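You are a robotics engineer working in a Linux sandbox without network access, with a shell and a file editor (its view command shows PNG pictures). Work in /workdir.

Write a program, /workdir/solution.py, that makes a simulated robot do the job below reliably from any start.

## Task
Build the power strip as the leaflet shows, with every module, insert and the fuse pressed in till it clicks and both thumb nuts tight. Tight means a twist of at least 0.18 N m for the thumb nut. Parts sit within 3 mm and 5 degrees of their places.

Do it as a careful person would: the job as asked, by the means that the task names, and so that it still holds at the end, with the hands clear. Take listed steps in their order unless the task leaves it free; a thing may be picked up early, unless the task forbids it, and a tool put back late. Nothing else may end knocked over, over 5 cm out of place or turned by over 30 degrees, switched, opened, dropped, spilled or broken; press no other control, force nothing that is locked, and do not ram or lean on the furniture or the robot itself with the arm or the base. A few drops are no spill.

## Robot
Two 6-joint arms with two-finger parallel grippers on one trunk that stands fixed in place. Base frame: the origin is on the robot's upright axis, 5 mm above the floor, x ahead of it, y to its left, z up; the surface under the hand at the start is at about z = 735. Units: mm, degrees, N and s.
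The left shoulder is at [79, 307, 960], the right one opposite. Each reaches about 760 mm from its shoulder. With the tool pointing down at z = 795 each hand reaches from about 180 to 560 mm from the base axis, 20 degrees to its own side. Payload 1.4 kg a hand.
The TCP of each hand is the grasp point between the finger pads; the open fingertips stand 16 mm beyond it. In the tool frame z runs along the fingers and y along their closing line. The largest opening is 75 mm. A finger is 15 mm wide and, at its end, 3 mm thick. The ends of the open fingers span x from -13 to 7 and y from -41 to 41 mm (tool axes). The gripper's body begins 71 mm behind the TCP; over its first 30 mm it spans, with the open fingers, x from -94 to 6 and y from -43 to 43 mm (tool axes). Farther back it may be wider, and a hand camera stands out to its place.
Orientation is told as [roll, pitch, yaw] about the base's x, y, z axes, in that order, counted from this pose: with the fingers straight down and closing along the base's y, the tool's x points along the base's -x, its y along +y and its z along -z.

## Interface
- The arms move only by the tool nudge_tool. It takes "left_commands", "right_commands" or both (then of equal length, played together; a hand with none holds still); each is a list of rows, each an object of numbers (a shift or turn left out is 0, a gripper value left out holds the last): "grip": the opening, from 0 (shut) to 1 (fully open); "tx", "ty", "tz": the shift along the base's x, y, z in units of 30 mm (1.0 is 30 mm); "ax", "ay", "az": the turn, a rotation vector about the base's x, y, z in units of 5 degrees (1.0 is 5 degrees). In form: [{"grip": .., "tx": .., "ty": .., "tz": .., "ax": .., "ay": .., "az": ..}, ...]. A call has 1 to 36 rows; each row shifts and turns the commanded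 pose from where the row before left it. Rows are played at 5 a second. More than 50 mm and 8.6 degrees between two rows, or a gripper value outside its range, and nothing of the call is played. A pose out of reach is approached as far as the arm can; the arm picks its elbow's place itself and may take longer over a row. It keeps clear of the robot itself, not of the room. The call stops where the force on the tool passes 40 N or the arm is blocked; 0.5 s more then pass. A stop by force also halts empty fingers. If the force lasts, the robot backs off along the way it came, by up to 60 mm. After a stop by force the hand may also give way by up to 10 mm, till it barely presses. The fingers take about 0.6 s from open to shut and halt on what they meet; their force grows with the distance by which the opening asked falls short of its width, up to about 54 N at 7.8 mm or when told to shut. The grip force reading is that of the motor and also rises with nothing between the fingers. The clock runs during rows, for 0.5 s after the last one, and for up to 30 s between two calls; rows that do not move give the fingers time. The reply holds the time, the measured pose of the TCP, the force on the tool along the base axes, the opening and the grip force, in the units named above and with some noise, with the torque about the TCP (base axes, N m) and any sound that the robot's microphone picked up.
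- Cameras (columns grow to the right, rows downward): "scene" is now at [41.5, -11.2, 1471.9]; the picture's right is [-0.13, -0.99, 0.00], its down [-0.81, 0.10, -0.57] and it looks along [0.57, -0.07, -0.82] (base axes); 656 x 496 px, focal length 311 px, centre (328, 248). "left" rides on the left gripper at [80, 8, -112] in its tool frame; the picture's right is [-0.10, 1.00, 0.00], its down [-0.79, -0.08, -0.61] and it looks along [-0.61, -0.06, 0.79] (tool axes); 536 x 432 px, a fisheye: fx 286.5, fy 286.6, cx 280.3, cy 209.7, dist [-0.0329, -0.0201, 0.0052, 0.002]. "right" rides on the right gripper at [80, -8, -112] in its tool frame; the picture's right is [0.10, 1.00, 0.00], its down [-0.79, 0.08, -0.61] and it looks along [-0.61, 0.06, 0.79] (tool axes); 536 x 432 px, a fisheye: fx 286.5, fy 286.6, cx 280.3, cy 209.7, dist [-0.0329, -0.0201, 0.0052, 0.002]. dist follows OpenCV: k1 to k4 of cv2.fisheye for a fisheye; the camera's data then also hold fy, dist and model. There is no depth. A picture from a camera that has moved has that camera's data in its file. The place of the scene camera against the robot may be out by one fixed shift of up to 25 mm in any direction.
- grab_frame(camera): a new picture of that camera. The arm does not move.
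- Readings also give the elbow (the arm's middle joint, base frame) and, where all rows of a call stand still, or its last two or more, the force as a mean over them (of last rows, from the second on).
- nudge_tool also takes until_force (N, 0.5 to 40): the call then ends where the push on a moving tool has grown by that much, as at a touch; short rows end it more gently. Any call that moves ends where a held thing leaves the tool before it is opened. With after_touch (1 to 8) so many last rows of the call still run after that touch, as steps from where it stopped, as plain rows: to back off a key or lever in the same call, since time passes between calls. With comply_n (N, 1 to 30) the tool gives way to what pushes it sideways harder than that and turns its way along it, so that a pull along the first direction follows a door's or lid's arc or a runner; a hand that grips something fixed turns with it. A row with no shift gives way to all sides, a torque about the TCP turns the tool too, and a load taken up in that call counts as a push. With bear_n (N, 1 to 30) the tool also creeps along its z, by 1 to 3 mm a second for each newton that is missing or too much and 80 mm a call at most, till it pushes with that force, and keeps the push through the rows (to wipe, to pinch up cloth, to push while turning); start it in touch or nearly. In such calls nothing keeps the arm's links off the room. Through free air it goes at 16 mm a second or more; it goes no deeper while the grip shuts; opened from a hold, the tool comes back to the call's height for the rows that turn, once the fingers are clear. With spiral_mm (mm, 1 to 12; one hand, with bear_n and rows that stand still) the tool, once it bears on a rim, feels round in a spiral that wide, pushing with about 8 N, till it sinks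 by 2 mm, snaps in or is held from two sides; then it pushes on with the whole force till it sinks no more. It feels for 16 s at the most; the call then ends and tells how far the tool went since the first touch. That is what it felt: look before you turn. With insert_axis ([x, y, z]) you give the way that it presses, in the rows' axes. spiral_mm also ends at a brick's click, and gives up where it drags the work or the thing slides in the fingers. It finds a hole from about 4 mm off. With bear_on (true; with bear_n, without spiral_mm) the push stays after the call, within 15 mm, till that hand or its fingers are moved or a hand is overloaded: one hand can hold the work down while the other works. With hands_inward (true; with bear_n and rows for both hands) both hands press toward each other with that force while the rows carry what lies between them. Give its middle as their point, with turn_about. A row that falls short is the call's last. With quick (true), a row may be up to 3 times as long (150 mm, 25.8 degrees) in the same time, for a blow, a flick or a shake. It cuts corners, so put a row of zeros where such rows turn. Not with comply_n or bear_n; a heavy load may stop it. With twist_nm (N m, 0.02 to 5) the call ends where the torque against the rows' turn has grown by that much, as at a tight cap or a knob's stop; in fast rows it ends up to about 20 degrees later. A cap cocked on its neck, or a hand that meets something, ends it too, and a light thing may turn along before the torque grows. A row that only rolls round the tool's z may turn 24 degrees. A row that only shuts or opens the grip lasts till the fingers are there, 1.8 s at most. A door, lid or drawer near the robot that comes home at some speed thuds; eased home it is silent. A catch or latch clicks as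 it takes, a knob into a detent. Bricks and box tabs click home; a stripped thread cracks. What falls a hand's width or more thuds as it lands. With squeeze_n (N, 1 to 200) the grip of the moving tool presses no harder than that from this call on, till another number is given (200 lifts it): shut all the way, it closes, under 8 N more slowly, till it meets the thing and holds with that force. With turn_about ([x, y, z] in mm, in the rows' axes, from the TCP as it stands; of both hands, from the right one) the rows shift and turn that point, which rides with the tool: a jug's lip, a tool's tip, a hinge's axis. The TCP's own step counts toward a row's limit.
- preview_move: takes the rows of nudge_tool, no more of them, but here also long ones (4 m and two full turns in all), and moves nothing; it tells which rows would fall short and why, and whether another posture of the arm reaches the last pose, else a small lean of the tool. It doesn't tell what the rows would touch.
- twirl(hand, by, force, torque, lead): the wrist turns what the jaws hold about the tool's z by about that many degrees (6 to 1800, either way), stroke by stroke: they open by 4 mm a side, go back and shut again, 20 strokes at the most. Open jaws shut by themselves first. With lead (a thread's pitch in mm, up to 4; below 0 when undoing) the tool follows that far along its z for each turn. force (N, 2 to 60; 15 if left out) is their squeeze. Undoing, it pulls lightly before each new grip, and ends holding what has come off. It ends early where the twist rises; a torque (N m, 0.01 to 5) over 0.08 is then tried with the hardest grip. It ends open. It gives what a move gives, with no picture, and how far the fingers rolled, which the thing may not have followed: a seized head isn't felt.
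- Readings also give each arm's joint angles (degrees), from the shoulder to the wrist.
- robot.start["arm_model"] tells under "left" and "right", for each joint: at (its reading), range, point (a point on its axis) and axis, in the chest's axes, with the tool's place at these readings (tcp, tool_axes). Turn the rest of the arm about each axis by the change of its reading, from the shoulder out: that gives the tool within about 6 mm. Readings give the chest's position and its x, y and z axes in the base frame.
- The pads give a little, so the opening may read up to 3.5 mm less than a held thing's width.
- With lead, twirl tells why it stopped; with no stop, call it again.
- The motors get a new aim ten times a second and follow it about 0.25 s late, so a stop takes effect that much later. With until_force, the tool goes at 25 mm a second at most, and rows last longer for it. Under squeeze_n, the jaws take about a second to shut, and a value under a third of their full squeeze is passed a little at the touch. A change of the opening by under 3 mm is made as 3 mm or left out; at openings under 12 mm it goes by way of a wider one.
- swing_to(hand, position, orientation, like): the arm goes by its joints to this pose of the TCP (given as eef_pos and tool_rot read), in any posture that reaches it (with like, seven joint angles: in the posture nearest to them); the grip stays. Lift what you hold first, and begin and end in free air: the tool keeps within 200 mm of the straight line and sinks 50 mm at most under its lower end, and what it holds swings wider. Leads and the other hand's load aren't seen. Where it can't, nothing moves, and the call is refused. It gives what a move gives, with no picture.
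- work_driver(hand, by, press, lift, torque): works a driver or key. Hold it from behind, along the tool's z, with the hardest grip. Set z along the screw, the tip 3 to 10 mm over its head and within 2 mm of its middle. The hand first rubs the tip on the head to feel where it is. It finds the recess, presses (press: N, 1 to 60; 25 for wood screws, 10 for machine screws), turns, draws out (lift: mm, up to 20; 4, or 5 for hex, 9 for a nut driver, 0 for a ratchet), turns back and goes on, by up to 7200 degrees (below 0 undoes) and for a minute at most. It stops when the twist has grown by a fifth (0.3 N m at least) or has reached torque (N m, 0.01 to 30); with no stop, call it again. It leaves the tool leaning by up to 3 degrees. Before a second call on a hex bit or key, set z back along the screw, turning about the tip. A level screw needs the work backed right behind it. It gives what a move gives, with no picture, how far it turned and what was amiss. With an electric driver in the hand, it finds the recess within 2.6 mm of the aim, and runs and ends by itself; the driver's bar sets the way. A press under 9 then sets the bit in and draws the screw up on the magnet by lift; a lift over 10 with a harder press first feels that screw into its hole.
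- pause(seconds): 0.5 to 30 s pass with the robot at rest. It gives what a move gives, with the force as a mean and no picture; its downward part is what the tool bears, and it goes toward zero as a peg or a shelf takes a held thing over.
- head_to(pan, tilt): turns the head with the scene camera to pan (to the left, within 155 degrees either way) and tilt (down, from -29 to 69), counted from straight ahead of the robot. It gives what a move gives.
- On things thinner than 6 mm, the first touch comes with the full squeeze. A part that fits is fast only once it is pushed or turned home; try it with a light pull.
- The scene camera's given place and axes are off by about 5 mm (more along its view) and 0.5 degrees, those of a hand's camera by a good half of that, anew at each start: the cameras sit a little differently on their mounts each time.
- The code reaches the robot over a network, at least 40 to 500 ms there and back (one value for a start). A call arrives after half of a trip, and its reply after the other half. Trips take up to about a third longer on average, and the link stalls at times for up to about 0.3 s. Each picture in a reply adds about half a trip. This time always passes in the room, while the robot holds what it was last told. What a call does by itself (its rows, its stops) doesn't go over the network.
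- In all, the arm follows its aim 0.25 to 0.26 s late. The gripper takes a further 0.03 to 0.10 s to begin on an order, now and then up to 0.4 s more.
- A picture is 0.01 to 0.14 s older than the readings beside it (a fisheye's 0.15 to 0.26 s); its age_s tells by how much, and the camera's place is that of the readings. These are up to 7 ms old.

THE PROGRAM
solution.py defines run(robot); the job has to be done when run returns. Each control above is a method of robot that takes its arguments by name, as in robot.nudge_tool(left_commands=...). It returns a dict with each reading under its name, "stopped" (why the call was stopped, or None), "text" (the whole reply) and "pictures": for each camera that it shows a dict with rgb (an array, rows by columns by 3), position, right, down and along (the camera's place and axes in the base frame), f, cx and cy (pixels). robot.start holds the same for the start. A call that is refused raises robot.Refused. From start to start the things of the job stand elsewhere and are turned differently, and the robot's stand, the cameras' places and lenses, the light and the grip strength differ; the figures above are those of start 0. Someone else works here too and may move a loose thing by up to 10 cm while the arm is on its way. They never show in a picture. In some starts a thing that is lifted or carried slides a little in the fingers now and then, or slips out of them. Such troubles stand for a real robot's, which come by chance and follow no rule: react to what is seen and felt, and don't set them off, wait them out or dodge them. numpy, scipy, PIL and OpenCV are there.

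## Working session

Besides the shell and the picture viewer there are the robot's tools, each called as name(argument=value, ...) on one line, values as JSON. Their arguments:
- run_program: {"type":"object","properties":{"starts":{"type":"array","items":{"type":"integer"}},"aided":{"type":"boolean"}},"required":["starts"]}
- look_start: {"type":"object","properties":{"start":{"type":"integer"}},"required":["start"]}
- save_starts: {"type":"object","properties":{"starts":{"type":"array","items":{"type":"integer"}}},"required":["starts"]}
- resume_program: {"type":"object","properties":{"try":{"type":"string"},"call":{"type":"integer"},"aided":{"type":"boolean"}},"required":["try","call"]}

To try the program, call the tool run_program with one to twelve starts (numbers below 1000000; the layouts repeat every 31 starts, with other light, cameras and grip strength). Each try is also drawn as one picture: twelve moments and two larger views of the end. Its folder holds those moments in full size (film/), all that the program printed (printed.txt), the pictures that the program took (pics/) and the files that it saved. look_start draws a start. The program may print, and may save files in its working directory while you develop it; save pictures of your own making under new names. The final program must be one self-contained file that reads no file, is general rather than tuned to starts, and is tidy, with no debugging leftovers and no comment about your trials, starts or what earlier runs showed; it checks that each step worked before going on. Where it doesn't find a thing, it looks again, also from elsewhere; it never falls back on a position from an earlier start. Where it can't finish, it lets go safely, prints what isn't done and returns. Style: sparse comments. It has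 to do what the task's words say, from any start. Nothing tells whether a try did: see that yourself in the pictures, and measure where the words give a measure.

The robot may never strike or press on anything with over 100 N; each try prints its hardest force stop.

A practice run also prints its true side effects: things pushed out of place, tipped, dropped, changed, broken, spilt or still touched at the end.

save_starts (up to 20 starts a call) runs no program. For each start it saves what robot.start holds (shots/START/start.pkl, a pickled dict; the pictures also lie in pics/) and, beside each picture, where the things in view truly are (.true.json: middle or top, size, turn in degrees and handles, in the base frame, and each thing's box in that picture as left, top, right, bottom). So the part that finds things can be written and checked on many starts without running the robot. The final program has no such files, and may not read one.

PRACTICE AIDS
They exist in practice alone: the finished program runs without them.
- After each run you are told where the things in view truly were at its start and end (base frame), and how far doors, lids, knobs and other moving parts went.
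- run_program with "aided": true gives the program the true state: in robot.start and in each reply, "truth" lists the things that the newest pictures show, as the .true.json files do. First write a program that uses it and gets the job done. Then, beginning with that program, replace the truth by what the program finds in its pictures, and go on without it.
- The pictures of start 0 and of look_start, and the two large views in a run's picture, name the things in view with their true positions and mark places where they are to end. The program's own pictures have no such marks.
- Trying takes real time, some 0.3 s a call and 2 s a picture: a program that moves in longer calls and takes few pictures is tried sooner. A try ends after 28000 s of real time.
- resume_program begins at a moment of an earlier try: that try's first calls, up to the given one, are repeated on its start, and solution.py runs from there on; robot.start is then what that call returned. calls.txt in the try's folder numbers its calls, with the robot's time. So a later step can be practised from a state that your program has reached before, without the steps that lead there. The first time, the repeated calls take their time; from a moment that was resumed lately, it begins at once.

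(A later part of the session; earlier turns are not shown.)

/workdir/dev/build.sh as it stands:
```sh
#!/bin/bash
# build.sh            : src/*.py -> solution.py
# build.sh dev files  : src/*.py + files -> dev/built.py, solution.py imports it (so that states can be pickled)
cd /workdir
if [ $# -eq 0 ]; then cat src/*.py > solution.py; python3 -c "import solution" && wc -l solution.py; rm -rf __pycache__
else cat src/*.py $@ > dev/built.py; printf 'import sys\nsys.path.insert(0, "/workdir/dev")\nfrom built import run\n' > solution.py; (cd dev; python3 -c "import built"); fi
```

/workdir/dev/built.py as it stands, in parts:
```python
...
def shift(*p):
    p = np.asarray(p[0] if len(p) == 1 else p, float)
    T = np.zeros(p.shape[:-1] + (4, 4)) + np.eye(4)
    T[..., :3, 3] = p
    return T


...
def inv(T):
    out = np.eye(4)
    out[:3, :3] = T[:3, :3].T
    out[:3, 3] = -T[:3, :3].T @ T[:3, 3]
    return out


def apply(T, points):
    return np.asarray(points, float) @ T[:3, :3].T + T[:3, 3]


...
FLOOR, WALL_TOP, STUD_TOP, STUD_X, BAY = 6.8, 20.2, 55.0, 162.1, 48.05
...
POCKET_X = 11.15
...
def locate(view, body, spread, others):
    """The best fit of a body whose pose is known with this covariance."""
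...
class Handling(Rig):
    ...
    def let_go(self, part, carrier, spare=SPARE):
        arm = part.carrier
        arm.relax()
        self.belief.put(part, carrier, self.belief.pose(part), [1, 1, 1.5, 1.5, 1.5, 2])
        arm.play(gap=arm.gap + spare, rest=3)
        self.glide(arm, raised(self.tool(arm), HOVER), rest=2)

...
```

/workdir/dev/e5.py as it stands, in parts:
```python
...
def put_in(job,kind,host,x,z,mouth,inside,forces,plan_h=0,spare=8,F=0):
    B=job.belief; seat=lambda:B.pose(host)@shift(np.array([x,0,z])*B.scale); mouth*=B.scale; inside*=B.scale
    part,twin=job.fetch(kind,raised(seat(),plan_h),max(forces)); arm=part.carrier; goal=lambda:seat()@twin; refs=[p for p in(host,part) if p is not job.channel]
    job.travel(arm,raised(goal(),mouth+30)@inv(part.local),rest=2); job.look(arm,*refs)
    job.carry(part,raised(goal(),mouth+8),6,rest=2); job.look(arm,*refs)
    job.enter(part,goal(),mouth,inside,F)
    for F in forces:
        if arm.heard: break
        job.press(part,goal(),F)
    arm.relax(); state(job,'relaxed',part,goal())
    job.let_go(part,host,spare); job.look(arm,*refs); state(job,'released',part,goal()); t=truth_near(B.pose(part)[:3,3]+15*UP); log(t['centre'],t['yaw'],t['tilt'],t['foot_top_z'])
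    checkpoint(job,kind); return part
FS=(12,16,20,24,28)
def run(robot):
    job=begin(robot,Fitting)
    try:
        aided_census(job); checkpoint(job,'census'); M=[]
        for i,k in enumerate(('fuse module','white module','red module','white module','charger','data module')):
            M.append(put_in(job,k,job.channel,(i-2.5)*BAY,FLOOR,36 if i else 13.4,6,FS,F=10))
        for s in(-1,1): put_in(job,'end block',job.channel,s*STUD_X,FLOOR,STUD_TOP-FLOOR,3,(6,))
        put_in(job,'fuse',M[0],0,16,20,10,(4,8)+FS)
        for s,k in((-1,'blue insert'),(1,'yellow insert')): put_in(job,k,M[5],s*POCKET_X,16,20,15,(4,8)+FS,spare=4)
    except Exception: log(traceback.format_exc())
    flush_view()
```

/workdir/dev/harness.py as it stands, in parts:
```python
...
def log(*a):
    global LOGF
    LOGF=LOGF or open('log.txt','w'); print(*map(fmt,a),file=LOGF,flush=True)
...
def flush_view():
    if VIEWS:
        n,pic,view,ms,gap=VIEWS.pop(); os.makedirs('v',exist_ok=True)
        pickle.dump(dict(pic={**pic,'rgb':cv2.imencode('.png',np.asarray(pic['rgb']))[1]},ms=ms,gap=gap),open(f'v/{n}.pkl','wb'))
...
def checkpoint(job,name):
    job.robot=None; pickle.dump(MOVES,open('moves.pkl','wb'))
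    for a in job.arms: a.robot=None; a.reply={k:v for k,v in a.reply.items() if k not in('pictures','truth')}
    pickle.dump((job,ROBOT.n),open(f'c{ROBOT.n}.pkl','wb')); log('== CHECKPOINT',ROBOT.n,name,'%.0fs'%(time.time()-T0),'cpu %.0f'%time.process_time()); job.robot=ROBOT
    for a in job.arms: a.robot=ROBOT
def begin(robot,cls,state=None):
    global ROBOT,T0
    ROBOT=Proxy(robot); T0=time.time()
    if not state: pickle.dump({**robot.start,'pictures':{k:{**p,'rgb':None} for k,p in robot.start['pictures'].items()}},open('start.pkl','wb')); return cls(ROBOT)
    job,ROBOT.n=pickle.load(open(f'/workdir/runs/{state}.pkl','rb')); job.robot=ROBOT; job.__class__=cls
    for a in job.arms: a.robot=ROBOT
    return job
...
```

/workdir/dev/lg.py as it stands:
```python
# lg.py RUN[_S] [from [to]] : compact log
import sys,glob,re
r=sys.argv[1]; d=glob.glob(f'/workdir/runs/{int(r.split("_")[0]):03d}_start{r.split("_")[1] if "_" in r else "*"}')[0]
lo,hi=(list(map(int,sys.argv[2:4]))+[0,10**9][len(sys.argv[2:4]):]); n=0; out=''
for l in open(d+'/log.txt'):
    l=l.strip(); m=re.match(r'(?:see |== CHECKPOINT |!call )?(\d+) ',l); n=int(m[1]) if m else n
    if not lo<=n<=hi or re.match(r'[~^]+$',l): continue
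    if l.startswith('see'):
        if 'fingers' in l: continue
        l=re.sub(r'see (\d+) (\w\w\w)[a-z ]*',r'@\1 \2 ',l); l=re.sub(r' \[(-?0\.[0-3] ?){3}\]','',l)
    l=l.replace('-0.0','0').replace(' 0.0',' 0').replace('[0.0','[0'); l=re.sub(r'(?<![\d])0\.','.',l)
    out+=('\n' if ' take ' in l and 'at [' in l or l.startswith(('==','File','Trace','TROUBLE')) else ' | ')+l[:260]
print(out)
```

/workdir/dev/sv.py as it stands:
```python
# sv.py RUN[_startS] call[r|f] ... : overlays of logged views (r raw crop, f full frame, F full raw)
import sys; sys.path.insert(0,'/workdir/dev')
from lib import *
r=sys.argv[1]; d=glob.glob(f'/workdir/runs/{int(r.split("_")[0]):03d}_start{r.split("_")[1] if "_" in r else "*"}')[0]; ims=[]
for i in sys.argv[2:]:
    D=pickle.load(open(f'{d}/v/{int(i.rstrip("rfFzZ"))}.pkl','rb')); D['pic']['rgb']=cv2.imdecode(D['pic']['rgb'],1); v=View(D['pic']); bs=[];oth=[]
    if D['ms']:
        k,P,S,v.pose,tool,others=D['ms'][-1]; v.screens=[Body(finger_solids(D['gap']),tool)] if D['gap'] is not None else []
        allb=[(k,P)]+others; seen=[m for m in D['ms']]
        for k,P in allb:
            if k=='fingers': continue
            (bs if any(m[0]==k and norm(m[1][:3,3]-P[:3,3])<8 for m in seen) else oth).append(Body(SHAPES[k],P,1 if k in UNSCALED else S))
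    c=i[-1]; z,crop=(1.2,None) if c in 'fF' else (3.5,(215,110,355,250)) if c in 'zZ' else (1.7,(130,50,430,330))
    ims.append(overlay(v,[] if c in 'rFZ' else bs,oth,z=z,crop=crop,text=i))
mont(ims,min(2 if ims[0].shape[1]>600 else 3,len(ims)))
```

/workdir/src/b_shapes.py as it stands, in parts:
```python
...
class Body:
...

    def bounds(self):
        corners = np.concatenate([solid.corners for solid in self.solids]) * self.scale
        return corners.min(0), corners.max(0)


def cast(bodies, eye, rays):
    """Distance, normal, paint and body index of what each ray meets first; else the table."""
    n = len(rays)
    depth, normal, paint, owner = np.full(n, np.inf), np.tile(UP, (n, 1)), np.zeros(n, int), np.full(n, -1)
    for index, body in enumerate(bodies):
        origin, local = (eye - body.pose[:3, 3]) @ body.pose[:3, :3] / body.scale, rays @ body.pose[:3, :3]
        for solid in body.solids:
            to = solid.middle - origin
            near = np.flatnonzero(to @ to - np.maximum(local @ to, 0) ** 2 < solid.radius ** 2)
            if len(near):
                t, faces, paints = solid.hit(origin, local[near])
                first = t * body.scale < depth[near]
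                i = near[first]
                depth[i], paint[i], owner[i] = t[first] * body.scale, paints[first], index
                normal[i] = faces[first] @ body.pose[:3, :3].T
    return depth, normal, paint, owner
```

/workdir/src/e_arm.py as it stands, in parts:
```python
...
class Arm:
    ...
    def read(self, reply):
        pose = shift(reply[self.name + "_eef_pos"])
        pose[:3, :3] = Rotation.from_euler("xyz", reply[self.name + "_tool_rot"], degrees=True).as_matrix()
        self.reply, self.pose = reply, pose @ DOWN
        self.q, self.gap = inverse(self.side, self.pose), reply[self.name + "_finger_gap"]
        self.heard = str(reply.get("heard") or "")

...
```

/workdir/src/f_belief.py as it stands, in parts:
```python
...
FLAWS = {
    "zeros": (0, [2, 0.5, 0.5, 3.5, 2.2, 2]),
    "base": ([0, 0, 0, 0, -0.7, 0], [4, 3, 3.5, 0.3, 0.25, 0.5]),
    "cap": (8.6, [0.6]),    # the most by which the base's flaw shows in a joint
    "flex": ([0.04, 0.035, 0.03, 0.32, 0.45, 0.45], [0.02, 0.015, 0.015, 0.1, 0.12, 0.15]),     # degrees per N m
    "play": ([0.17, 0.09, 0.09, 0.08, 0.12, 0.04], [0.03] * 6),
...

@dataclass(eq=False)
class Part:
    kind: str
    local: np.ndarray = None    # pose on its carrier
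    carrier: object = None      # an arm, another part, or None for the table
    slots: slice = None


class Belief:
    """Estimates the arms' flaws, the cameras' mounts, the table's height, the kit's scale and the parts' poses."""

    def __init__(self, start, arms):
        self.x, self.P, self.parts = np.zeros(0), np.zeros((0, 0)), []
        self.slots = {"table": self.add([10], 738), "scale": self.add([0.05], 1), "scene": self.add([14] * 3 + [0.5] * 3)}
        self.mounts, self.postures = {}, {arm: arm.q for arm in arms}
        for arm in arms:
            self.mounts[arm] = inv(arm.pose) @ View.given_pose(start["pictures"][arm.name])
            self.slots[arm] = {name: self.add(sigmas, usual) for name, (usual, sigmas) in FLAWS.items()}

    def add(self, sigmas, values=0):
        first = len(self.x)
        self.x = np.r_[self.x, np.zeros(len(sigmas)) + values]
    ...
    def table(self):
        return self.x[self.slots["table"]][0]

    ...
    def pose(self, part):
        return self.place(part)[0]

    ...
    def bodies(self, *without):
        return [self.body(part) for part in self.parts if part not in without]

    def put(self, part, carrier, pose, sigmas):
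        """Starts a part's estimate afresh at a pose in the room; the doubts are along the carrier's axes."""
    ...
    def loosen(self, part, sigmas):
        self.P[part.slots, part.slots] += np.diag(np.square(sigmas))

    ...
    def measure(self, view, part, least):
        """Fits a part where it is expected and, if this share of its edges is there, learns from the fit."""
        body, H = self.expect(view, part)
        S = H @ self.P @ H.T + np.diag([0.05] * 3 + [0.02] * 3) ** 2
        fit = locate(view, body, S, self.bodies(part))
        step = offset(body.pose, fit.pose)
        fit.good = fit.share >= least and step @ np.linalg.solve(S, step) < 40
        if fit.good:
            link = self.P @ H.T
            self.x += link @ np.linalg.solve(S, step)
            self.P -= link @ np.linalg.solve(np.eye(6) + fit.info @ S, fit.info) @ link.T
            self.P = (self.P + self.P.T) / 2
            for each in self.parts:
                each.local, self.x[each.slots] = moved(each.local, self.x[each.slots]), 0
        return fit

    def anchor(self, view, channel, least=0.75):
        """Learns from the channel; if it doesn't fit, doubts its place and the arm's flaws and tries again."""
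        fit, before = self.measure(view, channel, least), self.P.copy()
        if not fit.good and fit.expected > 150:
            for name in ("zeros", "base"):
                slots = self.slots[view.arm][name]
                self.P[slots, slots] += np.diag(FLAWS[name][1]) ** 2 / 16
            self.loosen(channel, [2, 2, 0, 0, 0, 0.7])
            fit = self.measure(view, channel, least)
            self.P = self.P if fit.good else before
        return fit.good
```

run_program(starts=[2], aided=true)

```text
start 2: the program ran to its end; ended at 563 s after 316 calls; force stops 0; side effects: strip charger is still touched; picture: runs/024_start2/film.png
truly, at the start (base frame, mm): module channel middle [435.0, -65.0, 763.0], turned -92.0 degrees; end block middle [237.0, -70.0, 750.0], turned -121.0 degrees; end block middle [520.0, -215.0, 750.0], turned 8.0 degrees; strip cover middle [334.0, -71.0, 745.0], turned -92.0 degrees; fuse module middle [379.0, -460.0, 753.0], turned 89.0 degrees; mains module middle [416.0, 206.0, 753.0], turned 113.0 degrees; mains module middle [381.0, -365.0, 753.0], turned -127.0 degrees; mains module middle [574.0, -387.0, 753.0], turned -44.0 degrees; charger module middle [498.0, 366.0, 753.0], turned 141.0 degrees; data module middle [389.0, 335.0, 753.0], turned -58.0 degrees; data insert middle [520.0, 107.0, 741.0], turned -79.0 degrees; data insert middle [601.0, 238.0, 741.0], turned 22.0 degrees; fuse carrier middle [239.0, -279.0, 742.0], turned 123.0 degrees; thumb nut middle [513.0, -74.0, 741.0], turned 145.0 degrees; thumb nut middle [250.0, -221.0, 741.0], turned -104.0 degrees; fuse block middle [287.0, -398.0, 744.0], turned -93.0 degrees
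truly, at the end (base frame, mm): module channel middle [435.0, -65.0, 763.0], turned -92.0 degrees; end block middle [237.0, -70.0, 750.0], turned -121.0 degrees; end block middle [520.0, -215.0, 750.0], turned 8.0 degrees; strip cover middle [334.0, -71.0, 745.0], turned -92.0 degrees; fuse module middle [440.0, 64.0, 759.0], turned -92.0 degrees; mains module middle [438.0, 13.0, 760.0], turned 88.0 degrees; mains module middle [436.0, -39.0, 759.0], turned -92.0 degrees; mains module middle [435.0, -91.0, 759.0], turned 88.0 degrees; charger module middle [444.0, -131.0, 798.0], turned 90.0 degrees; data module middle [389.0, 335.0, 753.0], turned -58.0 degrees; data insert middle [520.0, 107.0, 741.0], turned -79.0 degrees; fuse carrier middle [239.0, -279.0, 742.0], turned 123.0 degrees; thumb nut middle [513.0, -74.0, 741.0], turned 145.0 degrees; thumb nut middle [250.0, -221.0, 741.0], turned -104.0 degrees; power strip leaflet middle [659.0, -77.0, 866.0], turned -93.0 degrees; fuse block middle [287.0, -398.0, 744.0], turned -93.0 degrees
```

```bash
cd /workdir && python3 dev/lg.py 24 | cut -c1-1800
```

```text
 | @4 cha .79 179 [-2.7 -6.7 -8.3] | @6 cha .93 857 [-20.4 -15.3 -2.6] | @8 cha .93 1527 [1.2 -8.1 2.9] | @10 cha .98 1152 [.1 0 -.5] | @12 cha .96 604 | @14 cha .93 1073 [-.1 -.6 .2] | @16 cha .94 1480 | @18 cha .95 1915 | @21 cha .94 1162 [-26.7 12.2 -11.3] | @23 cha .92 1206 [-2.3 -5.3 1.5] | @25 cha .93 1526 [.3 -1.3 .7] | @27 cha .94 598 [-2.0 0 .1] | @30 cha .92 816 | @32 cha .93 935 [.7 -.9 -.1] | @34 cha .97 1443 [0 .4 0] | @37 cha .90 403 [.1 -.3 -.4] | identify blue insert 94.4 96.9 [-.2 1.0 0] | @39 cha .88 235 [.1 .2 .8] | identify yellow insert 90.3 92.6 [-.9 -.4 0] | @42 cha .86 675 [.5 .2 -1.0] | identify fuse 81.2 88.2 [-.4 -.9 .2]
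== CHECKPOINT 42 census 79s cpu 12
42 take fuse module right at [379.0 -460.0 733.7] w 48.6 lean 18.0 -> 18.0 [439.2 64.1 741.0] final 6.0 | @44 fus .98 186 [-.4 .4 3.0] | 47 settle (1) [-.2 .2 -.3 .1 -.1 .1] | @50 fus .91 157 | 50 take (8) gap 47.9 inhand [-1.1 0 -1.1 0 .1 0] | @52 cha .92 685 [0 -.1 .9] | @52 fus .82 113 | @54 cha .90 803 [.1 -.4 -.2] | @54 fus .74 100 | 58 settle (4) [1.0 .8 .2 .1 -.2 -.1] | 59 sink [-.7 .5 12.4] | 60 sink [-1.1 .4 10.9] | 61 F10 [-3.8 -2.6 2.1] | 62 F12 [-3.8 -.8 -.2] | !call 63 nudge_tool {'heard': 'snap'} | 63 F16 [-3.9 -1.2 -3.4] snap | 64 relaxed [-3.3 -1.2 -1.3 .2 .3 .4] | @68 cha .93 735 [-.4 .4 0] | @68 fus .82 97 [0 -.8 .1] | 68 released [-1.8 -.2 -1.6 .1 .6 0] | [440.0 64.0 759.0] -92.0 0 [740.0 779.0]
== CHECKPOINT 68 fuse module 125s cpu 13
68 take white module left at [416.0 206.0 733.0] w 48.6 lean 6.0 -> 6.0 [437.2 13.0 740.3] final 5.2 | @71 cha .84 253 | @71 whi .82 138 [.3 -.9 -.7] | 73 settle (0) [.1 .3 -.4 .1 .2 0] | @76 cha .76 72 | @76 whi .70 121 | 76 take (8) gap 47.9 inhand [-.3 -.1 -.8 -.1 -.3 0] | @78 cha .95 633 [.3 -2.5 -.1] | @78 whi .67 138 | @80 cha .92 710 [.2 .6 -.2] | @80 whi .71 151 | 82 settle (2) [-.1 -.3 -1.2 .1 0 -.1] | 83 sink [-.3 -.4 33.4] | 84 sink [-.3 .8 24.7] | 85 sink [.7 1.8 22.9] | 86 F10 [.2 2.2 23.7] | 90 settle (4) [-.3 -.7 1.3 -.1 0 .2] | 91 sink [-.9 1.1 17.3] | 92 sink [-.1 1.0 13.1] | 93 F10 [-.4 .5 4.6] | !call 94 nudge_tool {'heard': 'snap'} | 94 F12 [-.3 .4 1.1] snap | 95 relaxed [-.4 .2 0 .3 .2 .1] | @99 cha .96 1162 [.2 .6 .4] | @99 whi .91 175 [.2 -1.1 -.7] | 99 released [-1.1 .4 -.4 .5 .4 .1] | [438.0 13.0 760.0] 88.0 0 [741.0 780.0]
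== CHECKPOINT 99 white module 180s cpu 16
99 take red module right at [381.0 -365.0 732.6] w 48.6 lean 12.0 -> 12.0 [435.7 -39.4 740.0] final 5.7 | @102 cha .82 247 [-.6 1.0 .1] | @102 red .97 236 [.2 -.9 -.7] | 104 settle (0) [-.6 -.8 -.8 .1 .2 -.3] | @107 cha .90 104 [-.5 .4 -.1] | @107 red .87 200 [-.1 .4 .1] | 107 take (8) gap 47.9 inhand [-.4 0 -.9 0 -.1 -.1] | @109 cha .95 596 [.9 -.2 -.2] | @109 red .87 191 | @111 cha .94 741 | @111 red .88 202 | 115 settle (4) [-1.2 -.6 -.8 0 .4 .1] | 116 sink [.9 -1.2 33.7] | 117 sink [.5 -.7 26.0] | 118 sink [-.2 -.3 18.1] | 119 sink [.2 -.8 12.7] | 120 sink [.1 -.7 8.2] | 121 sink [.1 -.6 6.4] | 122 F12 [-.3 .3 1.9] | !call 123 nudge_tool {'heard': 'snap'} | 123 F16 [-2.1 -.8 -3.3] snap | 124 relaxed [1.0 .7 -1.3 -.2 .3 -.1] | @128 cha .86 800 [-.6 -.1 -.1] | @128 red .89 199 [-.6 -.6 -.6] | 128 released [-.4 -.2 -1.3 -.6 .8 0] | [436.0 -39.0 759.0] -92.0 0 [740.0 779.0]
== CHECKPOINT 128 red module 228s cpu 18
128 take white module right at [574.0 -387.0 732.6] w 48.6 lean 18.0 -> 18.0 [434.2 -90.9 740.0] final 5.9 | @130 whi .77 120 [.3 1.0 1.5] | 134 settle (2) [.3 -.5 -.3 -.1 0 0] | @137 whi .75 117 [-.1 .7 .1] | 137 take (9) gap 47.9 inhand [-.2 0 -1.1 0 .1 0] | @139 cha .95 699 [.9 0 0] | @139 whi .81 156 | @141 cha .94 819 | @141 whi .81 152 | 144 settle (3) [.1 -.3 -.7 .2 0 0] | 145 sink [-.2 .8 33.7] | 146 sink [.1 .1 24.4] | 147 sink [.1 .3 18.1] | 148 sink [.7 -.3 12.2] | 149 sink [.5 .3 6.7] | 150 sink [.5 .2 4.7] | 151 F12 [1.8 0 2.6] | !call 152 nudge_tool {'heard': 'snap'} | 152 F16 [1.1 .5 -3.1] snap | 153 relaxed [.6 -.2 -1.0 -.2 -.1 0] | @157 cha .95 927 | @157 whi .96 196 [.5 1.3 .2] | 157 released [-.3 -.3 -.1 -.6 .1 0] | [435.0 -91.0 759.0] 88.0 0 [740.0 779.0]
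== CHECKPOINT 157 white module 275s cpu 21
157 take charger left at [498.0 366.0 732.6] w 48.6 lean 30.0 -> 30.0 [432.3 -142.8 740.0] final 6.9 | @160 cha .93 244 [0 .5 .2] | @160 cha .88 213 [0 1.2 1.5] | 162 settle (0) [1.0 1.2 -.2 .3 -.2 .3] | @165 cha .93 246 | @165 cha .92 198 [0 1.0 0] | 165 take (8) gap 47.9 inhand [-.5 -.1 -1.5 -.1 .4 .1] | @167 cha .69 337 BAD | @167 cha .69 338 BAD | @167 cha .81 173 | @169 cha .73 332 BAD | @169 cha .71 338 BAD | @169 cha .83 170 | 173 settle (4) [-2.1 .3 -3.4 .3 .2 -.2] | 174 sink [.4 1.0 36.8] | 175 F10 [1.3 -2.8 37.8] | 179 settle (4) [-1.8 -1.0 -1.6 .1 .1 0] | 180 sink [-.6 0 37.0] | 181 F10 [1.1 -2.4 37.5] | 185 settle (4) [1.5 -.2 .7 0 -.3 .1] | 186 sink [.8 -1.6 36.8] | 187 F10 [2.6 -5.8 38.2] | 191 settle (4) [-.3 .7 -3.4 .2 .1 .1] | 192 sink [.8 -2.0 36.7] | 193 F10 [.1 -2.3 37.5] | 195 settle (2) [.1 -.4 -.8 0 -.1 .3] | 196 sink [-.7 -1.5 36.6] | 197 F10 [.3 -4.8 38.0] | 198 settle (1) [-.2 -.3 .7 -.2 0 -.2] | 199 sink [1.0 -1.2 37.1] | 200 sink [1.1 -1.1 36.8] | 201 F10 [1.0 -2.7 37.3] | 205 settle (4) [.8 .1 -1.2 -.1 .1 .3] | 206 sink [.6 -.8 36.7] | 207 F10 [1.2 -4.1 38.2] | 211 settle (4) [2.3 -.6 7.8 -.6 -.6 .2] | 212 sink [1.7 -.6 37.1] | 213 sink [2.4 -1.3 37.0] | 214 F10 [.6 -1.0 37.3] | 218 settle (4) [.9 .9 .7 -.2 -.3 0] | 219 sink [.4 -.9 36.8] | 220 F10 [-2.3 -.8 38.0] | 222 settle (2) [0 -.1 1.2 0 -.1 .2] | 223 sink [1.1 -2.0 37.1] | 224 sink [1.7 -2.0 36.9] | 225 F10 [1.2 -4.1 37.7] | 229 settle (4) [-1.5 -.1 .4 0 .2 -.2] | 230 sink [1.2 -1.4 37.3] | 231 F10 [1.4 -2.4 37.5] | 235 settle (4) [.1 .8 .9 0 -.1 -.1] | 236 sink [.3 -1.3 37.0] | 237 F10 [1.7 -4.6 37.7] | 241 settle (4) [-.3 2.2 -3.5 .1 .4 .1] | 242 sink [2.6 -1.8 36.8] | 243 F10 [3.5 -3.5 37.3] | 246 settle (3) [0 .4 -1.1 0 .3 0] | 247 sink [0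 -2.0 36.7] | 248 F10 [-1.0 -3.5 38.1] | 2
Traceback (most recent call last):
File "/workdir/dev/built.py", line 1518, in run | M.append(put_in(job,k,job.channel,(i-2.5)*BAY,FLOOR,36 if i else 13.4,6,FS,F=10))
File "/workdir/dev/built.py", line 1505, in put_in | job.enter(part,goal(),mouth,inside,F)
File "/workdir/dev/built.py", line 1400, in enter | raise Trouble(f"the {part.kind} doesn't find its way in") | built.Trouble: the charger doesn't find its way in | 
```

```bash
cd /workdir && export OMP_NUM_THREADS=1 && python3 dev/sv.py 24 167f 167F 157f 80f
```

```text
(no output)
```

View /tmp/a.png

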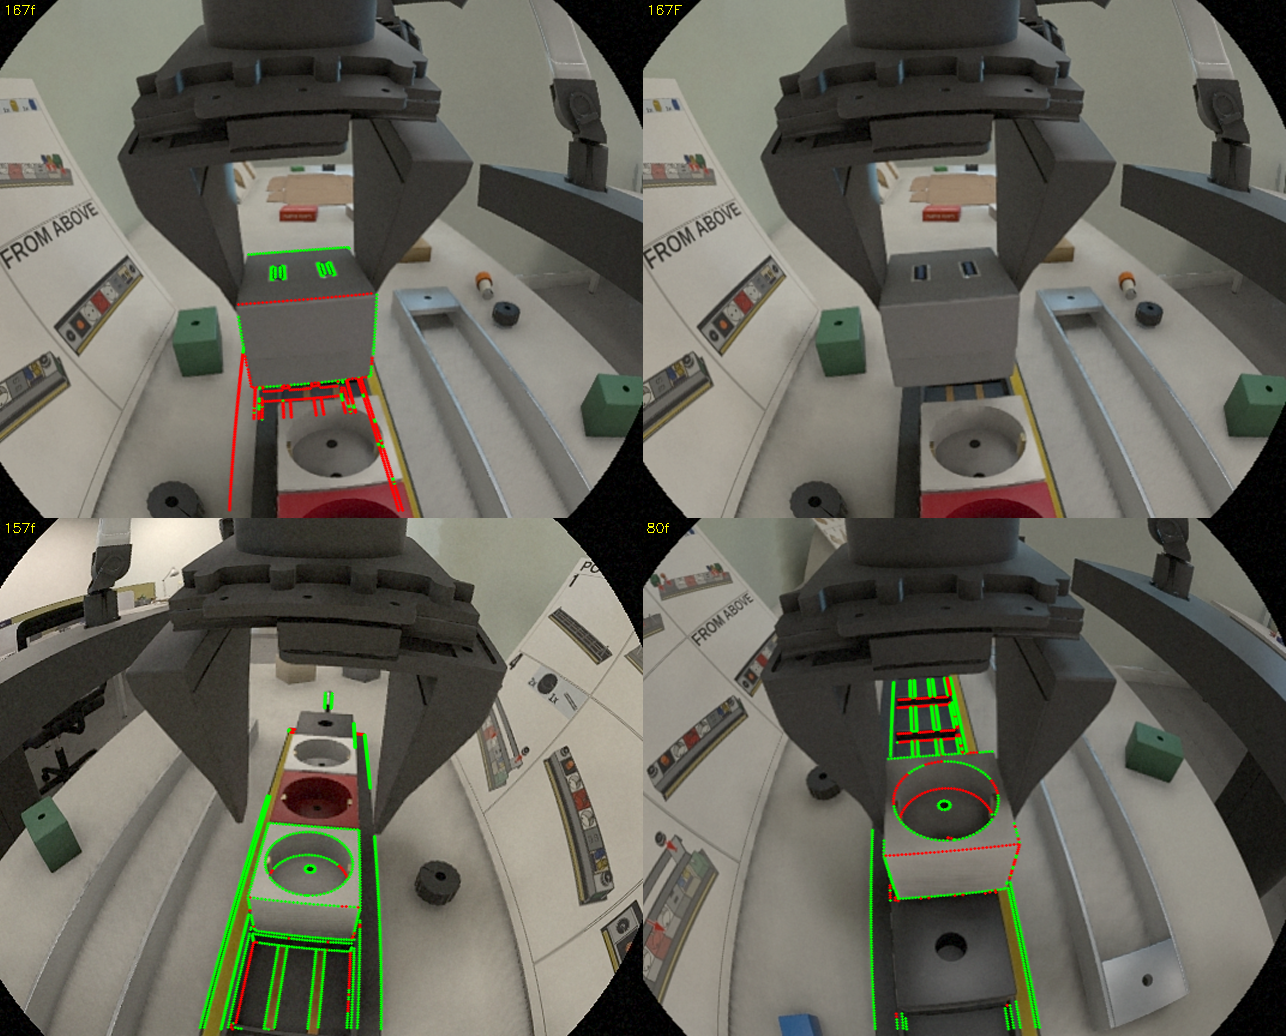

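```bash
cd /workdir && export OMP_NUM_THREADS=1 && python3 - <<'E'
p='/workdir/src/b_shapes.py'; s=open(p).read()
a=s.index("@dataclass\nclass Body"); b=s.index("    def bounds(self)")
s=s[:a]+'''@dataclass
class Body:
    """Solids drawn at nominal size, with the scale and pose that they have in the room, and the bodies fixed to them."""
    solids: list
    pose: np.ndarray
    scale: float = 1.0
    riders: tuple = ()

    def at(self, pose):
        return Body(self.solids, pose, self.scale, [rider.at(pose @ inv(self.pose) @ rider.pose) for rider in self.riders])

    def edges(self, eye, spacing):
        points, tangents = [], []
        for body in (self, *self.riders):
            local, seen_from = inv(self.pose) @ body.pose, apply(inv(body.pose), eye) / body.scale
            found = np.concatenate([e for solid in body.solids for e in solid.edges(seen_from, spacing / body.scale)])
            points.append(apply(local, found[:, :3] * body.scale))
            tangents.append(found[:, 3:] @ local[:3, :3].T)
        return np.concatenate(points), np.concatenate(tangents)

'''+s[b:]
s=s.replace('''    """Distance, normal, paint and body index of what each ray meets first; else the table."""''','''    """Distance, normal, paint and body index of what each ray meets first; else the table."""''')
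s=s.replace("    for index, body in enumerate(bodies):\n","    for index, body in enumerate(piece for body in bodies for piece in (body, *body.riders)):\n")
open(p,'w').write(s)
p='/workdir/src/f_belief.py'; s=open(p).read()
s=s.replace('''        fit = locate(view, body, S, self.bodies(part))
''','''        riders = [each for each in self.parts if each.carrier is part]
        body.riders = [self.body(each) for each in riders]
        fit = locate(view, body, S, self.bodies(part, *riders))
''')
a=s.index("    def anchor(")
s=s[:a]+'''    def anchor(self, view, channel, least=0.72):
        """Learns from the channel; while it doesn't fit, doubts its place and the arm's flaws more and more."""
        fit, before = self.measure(view, channel, least), self.P.copy()
        for doubt in (1, 4):
            if not fit.good and fit.expected > 150:
                for name, factor in (("zeros", 0.1), ("base", 0.25), ("drift", 6 * doubt)):
                    slots = self.slots[view.arm][name]
                    self.P[slots, slots] += np.diag(FLAWS[name][1]) ** 2 * factor ** 2
                self.loosen(channel, doubt * np.array([2, 2, 0, 0, 0, 0.7]))
                fit = self.measure(view, channel, least)
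        if not fit.good:
            self.P = before
        return fit.good


'''
open(p,'w').write(s)
p='/workdir/dev/e5.py'; s=open(p).read()
a=s.index("def run(robot)")
s=s[:a]+'''def run(robot):
    job=begin(robot,Fitting,'024_start2/c157'); B=job.belief
    try:
        M=sorted([p for p in B.parts if p.carrier is job.channel],key=lambda p:p.local[0,3])
        for i,p in enumerate(M): B.put(p,job.channel,B.pose(job.channel)@shift(np.array([(i-2.5)*BAY,0,FLOOR])*B.scale),[.35,.35,.3,.2,.2,.4])
        for i,k in list(enumerate(('fuse module','white module','red module','white module','charger','data module')))[len(M):]:
            M.append(put_in(job,k,job.channel,(i-2.5)*BAY,FLOOR,36 if i else 13.4,6,FS,F=10))
        for s in(-1,1): put_in(job,'end block',job.channel,s*STUD_X,FLOOR,STUD_TOP-FLOOR,3,(6,))
        put_in(job,'fuse',M[0],0,16,20,10,(4,8)+FS)
        for s,k in((-1,'blue insert'),(1,'yellow insert')): put_in(job,k,M[5],s*POCKET_X,16,20,15,(4,8)+FS,spare=4)
    except Exception: log(traceback.format_exc())
    flush_view()
'''
s=s.replace("    checkpoint(job,kind); return part","    B.put(part,job.channel,seat(),[.35,.35,.3,.2,.2,.4]); checkpoint(job,kind); return part").replace("job.let_go(part,host,spare)","job.let_go(part,None,spare)")
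open(p,'w').write(s)
E
dev/build.sh dev/harness.py dev/e5.py
```

```text
(no output)
```

resume_program(try="024_start2", call=157, aided=true)

```text
start 2: the program ran to its end; ended at 605 s after 157 calls; force stops 0; side effects: none; picture: runs/025_start2/film.png
truly, at the start (base frame, mm): module channel middle [435.0, -65.0, 763.0], turned -92.0 degrees; end block middle [237.0, -70.0, 750.0], turned -121.0 degrees; end block middle [520.0, -215.0, 750.0], turned 8.0 degrees; strip cover middle [334.0, -71.0, 745.0], turned -92.0 degrees; fuse module middle [379.0, -460.0, 753.0], turned 89.0 degrees; mains module middle [416.0, 206.0, 753.0], turned 113.0 degrees; mains module middle [381.0, -365.0, 753.0], turned -127.0 degrees; mains module middle [574.0, -387.0, 753.0], turned -44.0 degrees; charger module middle [498.0, 366.0, 753.0], turned 141.0 degrees; data module middle [389.0, 335.0, 753.0], turned -58.0 degrees; data insert middle [520.0, 107.0, 741.0], turned -79.0 degrees; data insert middle [601.0, 238.0, 741.0], turned 22.0 degrees; fuse carrier middle [239.0, -279.0, 742.0], turned 123.0 degrees; thumb nut middle [513.0, -74.0, 741.0], turned 145.0 degrees; thumb nut middle [250.0, -221.0, 741.0], turned -104.0 degrees; fuse block middle [287.0, -398.0, 744.0], turned -93.0 degrees
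truly, at the end (base frame, mm): module channel middle [435.0, -65.0, 763.0], turned -92.0 degrees; end block middle [430.0, -239.0, 756.0], turned 88.0 degrees; end block middle [441.0, 110.0, 756.0], turned 87.0 degrees; strip cover middle [334.0, -71.0, 745.0], turned -92.0 degrees; fuse module middle [440.0, 64.0, 759.0], turned -92.0 degrees; mains module middle [438.0, 13.0, 760.0], turned 88.0 degrees; mains module middle [436.0, -39.0, 759.0], turned -92.0 degrees; mains module middle [435.0, -91.0, 759.0], turned 88.0 degrees; charger module middle [433.0, -143.0, 760.0], turned 88.0 degrees; data module middle [431.0, -195.0, 760.0], turned -92.0 degrees; data insert middle [520.0, 107.0, 741.0], turned -79.0 degrees; data insert middle [601.0, 238.0, 741.0], turned 22.0 degrees; fuse carrier middle [253.0, 28.0, 742.0], turned 71.0 degrees; thumb nut middle [513.0, -74.0, 741.0], turned 145.0 degrees; thumb nut middle [250.0, -221.0, 741.0], turned -104.0 degrees; fuse block middle [287.0, -398.0, 744.0], turned -93.0 degrees
```

```bash
cd /workdir && python3 dev/lg.py 25 | sed 's/settle (\(.\)) \[\([^ ]* [^ ]* [^ ]*\)[^]]*\]/set\1 [\2]/g' | cut -c1-1500
```

```text
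157 take charger left at [498.0 366.0 732.6] w 48.6 lean 30.0 -> 30.0 [432.3 -142.8 740.0] final 6.9 | @160 cha .84 338 | @160 cha .86 209 [-.1 1.2 1.7] | 164 set2 [.3 .4 .3] | @167 cha .85 350 | @167 cha .92 197 [0 .9 -.1] | 167 take (10) gap 47.9 inhand [-1.8 -.2 -1.4 -.2 0 .1] | @169 cha .88 598 [-8.4 3.5 11.4] | @169 cha .92 192 | @171 cha .82 571 [.3 -.5 0] | @171 cha .86 178 | 175 set4 [0 1.9 -2.1] | 176 sink [2.5 -2.0 38.4] | 177 F10 [.3 2.7 22.6] | 181 set4 [-.5 -.5 3.6] | 182 sink [-.1 .8 22.6] | 183 sink [.6 .1 22.5] | 184 F10 [1.3 -3.2 23.7] | 188 set4 [-1.1 -.1 1.0] | 189 sink [-.7 -.3 22.4] | 190 sink [-.7 .1 18.7] | 191 F10 [1.3 -3.7 8.1] | 195 set4 [.3 -1.2 2.6] | 196 sink [-.6 -.9 11.4] | 197 F10 [-.7 -2.0 5.1] | !call 198 nudge_tool {'heard': 'snap'} | 198 F12 [.1 -2.5 .7] snap | 199 relaxed [-1.6 -.4 .3 -.4 .3 -.1] | @203 cha .90 1044 [-.2 .1 .6] | @203 cha .98 168 [-.2 -.5 .2] | 203 released [-1.6 -.2 -.4 -.5 .1 -.1] | [433.0 -143.0 760.0] 88.0 1 [740.0 780.0]
== CHECKPOINT 203 charger 103s cpu 11
203 take data module left at [389.0 335.0 732.1] w 48.6 lean 42.0 -> 42.0 [430.7 -194.6 739.4] final 8.0 | @205 cha .89 181 [.8 .9 .1] | @205 dat .86 159 [.1 .4 1.2] | 207 set0 [-1.2 .7 -1.1] | @210 cha .98 354 | @210 dat .82 117 [-.1 .4 -.3] | 210 take (7) gap 48.3 inhand [-1.6 -.3 -1.0 -.2 -.3 .1] | @212 cha .87 854 [-.3 .1 2.2] | @212 dat .86 120 | @214 cha .90 707 [-.2 .1 -.5] | @214 dat .80 114 | 218 set4 [-2.6 1.4 -3.6] | 219 sink [.6 -1.1 34.2] | 220 F10 [-.5 -4.4 22.7] | 224 set4 [-1.1 -.7 -.5] | 225 sink [1.7 .2 19.2] | 226 sink [2.1 0 14.2] | 227 sink [2.4 1.9 12.9] | 228 F10 [-1.1 4.9 5.8] | 229 F12 [2.1 .8 1.9] | !call 230 nudge_tool {'heard': 'snap'} | 230 F16 [-.7 4.3 1.2] snap | 231 relaxed [1.4 2.3 .3 .7 -.1 .2] | @235 cha .86 747 [.6 0 -.2] |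 @235 dat .88 150 [-1.8 .1 .4] | 235 released [1.4 .8 .8 1.9 .2 .3] | [431.0 -195.0 760.0] -92.0 1 [740.0 780.0]
== CHECKPOINT 235 data module 188s cpu 20
235 take end block right at [520.0 -215.0 732.0] w 48.6 lean 30.0 -> 30.0 [441.2 110.3 739.3] final 7.3 | @238 cha .76 579 [-.5 -.7 -.8] | @238 end .83 126 [.2 .7 1.7] | 242 set2 [-.3 0 0] | @245 cha .75 496 | @245 end .68 84 [-.1 1.0 .3] | 245 take (10) gap 47.9 inhand [-2.1 0 -.6 0 .7 0] | @247 cha .94 416 [-.5 -.1 .3] | @247 end .90 112 | @249 cha .97 563 | @249 end .89 109 | 253 set4 [.6 -1.4 -1.5] | 254 sink [.2 .7 47.8] | 255 sink [.6 .4 40.2] | 256 sink [.9 .3 31.4] | 257 sink [.9 .3 23.4] | 258 sink [.8 .1 16.0] | 259 sink [1.6 1.1 7.3] | 260 sink [.7 .5 1.5] | 261 F6 [2.6 1.1 1.1] | 262 relaxed [1.7 1.9 1.2 0 .1 .2] | @266 cha .85 473 [-.1 .4 -.1] | @266 end .95 52 [.4 -1.6 .5] | 266 released [.1 .2 -.1 0 .1 -.1] | [441.0 110.0 756.0] 87.0 0 [740.0 772.0]
== CHECKPOINT 266 end block 243s cpu 24
266 take end block right at [237.0 -70.0 732.0] w 48.6 lean 0 -> 0 [429.9 -239.7 739.4] final 5.5 | @268 cha .58 321 BAD | @268 cha .76 418 [.7 -2.2 -.3] | @268 end .92 126 [1.1 -.5 .3] | 272 set2 [.4 -.1 0] | @275 cha .81 513 | @275 end .96 133 | 275 take (9) gap 47.9 inhand [.5 0 -.1 0 -.2 0] | @277 cha .89 474 [-.4 -.2 -.2] | @277 end .93 126 | @279 cha .92 509 | @279 end .91 123 | 283 set4 [.5 -.4 .3] | 284 sink [-.2 -.5 47.0] | 285 sink [-.3 -.2 38.6] | 286 sink [-.2 -.6 31.4] | 287 sink [-.2 -.7 22.8] | 288 sink [-.4 -.8 14.7] | 289 sink [-.6 -.7 7.1] | 290 sink [-.4 -.7 -1.1] | 291 F6 [-1.9 -.7 -2.1] | 292 relaxed [-.7 -.8 -1.2 0 -.1 -.1] | @296 cha .89 565 | @296 end .92 55 [.1 -.8 -.9] | 296 released [.5 -.3 -1.1 0 .4 0] | [430.0 -239.0 756.0] 88.0 0 [740.0 772.0]
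== CHECKPOINT 296 end block 294s cpu 29
296 take fuse right at [242.6 -264.0 738.0] w 19.4 lean -3.0 -> -3.0 [254.4 46.5 738.0] stage 14.5 | @298 cha .69 205 BAD | @298 cha .71 211 BAD | @298 cha .72 214 BAD | @298 fus .62 38 [-1.5 -.1 0] | 300 set0 [-.6 .1 -.3] | @303 cha .75 263 | @303 fus .55 29 BAD | 303 take (7) gap 18.0 inhand [-.6 0 -.8 0 -.1 0] | @305 cha .68 556 BAD | @305 cha .76 622 [1.0 -1.9 .4] | @305 fus .53 22 BAD | 306 set0 [.1 -1.9 -1.0] | @311 cha .72 561 BAD | @311 cha .77 605 [-.1 1.0 .1] | @311 fus .67 42 [-1.6 0 .4]
311 take fuse left at [254.7 43.4 738.0] w 19.4 lean -27.0 -> 54.0 [439.8 63.9 756.4] final 8.6 | @314 cha .75 822 [1.1 -1.8 -.5] | @314 fus .33 19 BAD
Traceback (most recent call last):
File "/workdir/dev/built.py", line 1530, in run | put_in(job,'fuse',M[0],0,16,20,10,(4,8)+FS)
File "/workdir/dev/built.py", line 1511, in put_in | part,twin=job.fetch(kind,raised(seat(),plan_h),max(forces)); arm=part.carrier; goal=lambda:seat()@twin; refs=[p for p in(host,part) if p is not job.channel]
File "/workdir/dev/built.py", line 1373, in fetch | self.take(part, move)
File "/workdir/dev/built.py", line 1462, in g | out=f(self,*a,**k)
File "/workdir/dev/built.py", line 1328, in take | raise Trouble(f"the {part.kind} isn't where it was") | built.Trouble: the fuse isn't where it was | 
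```

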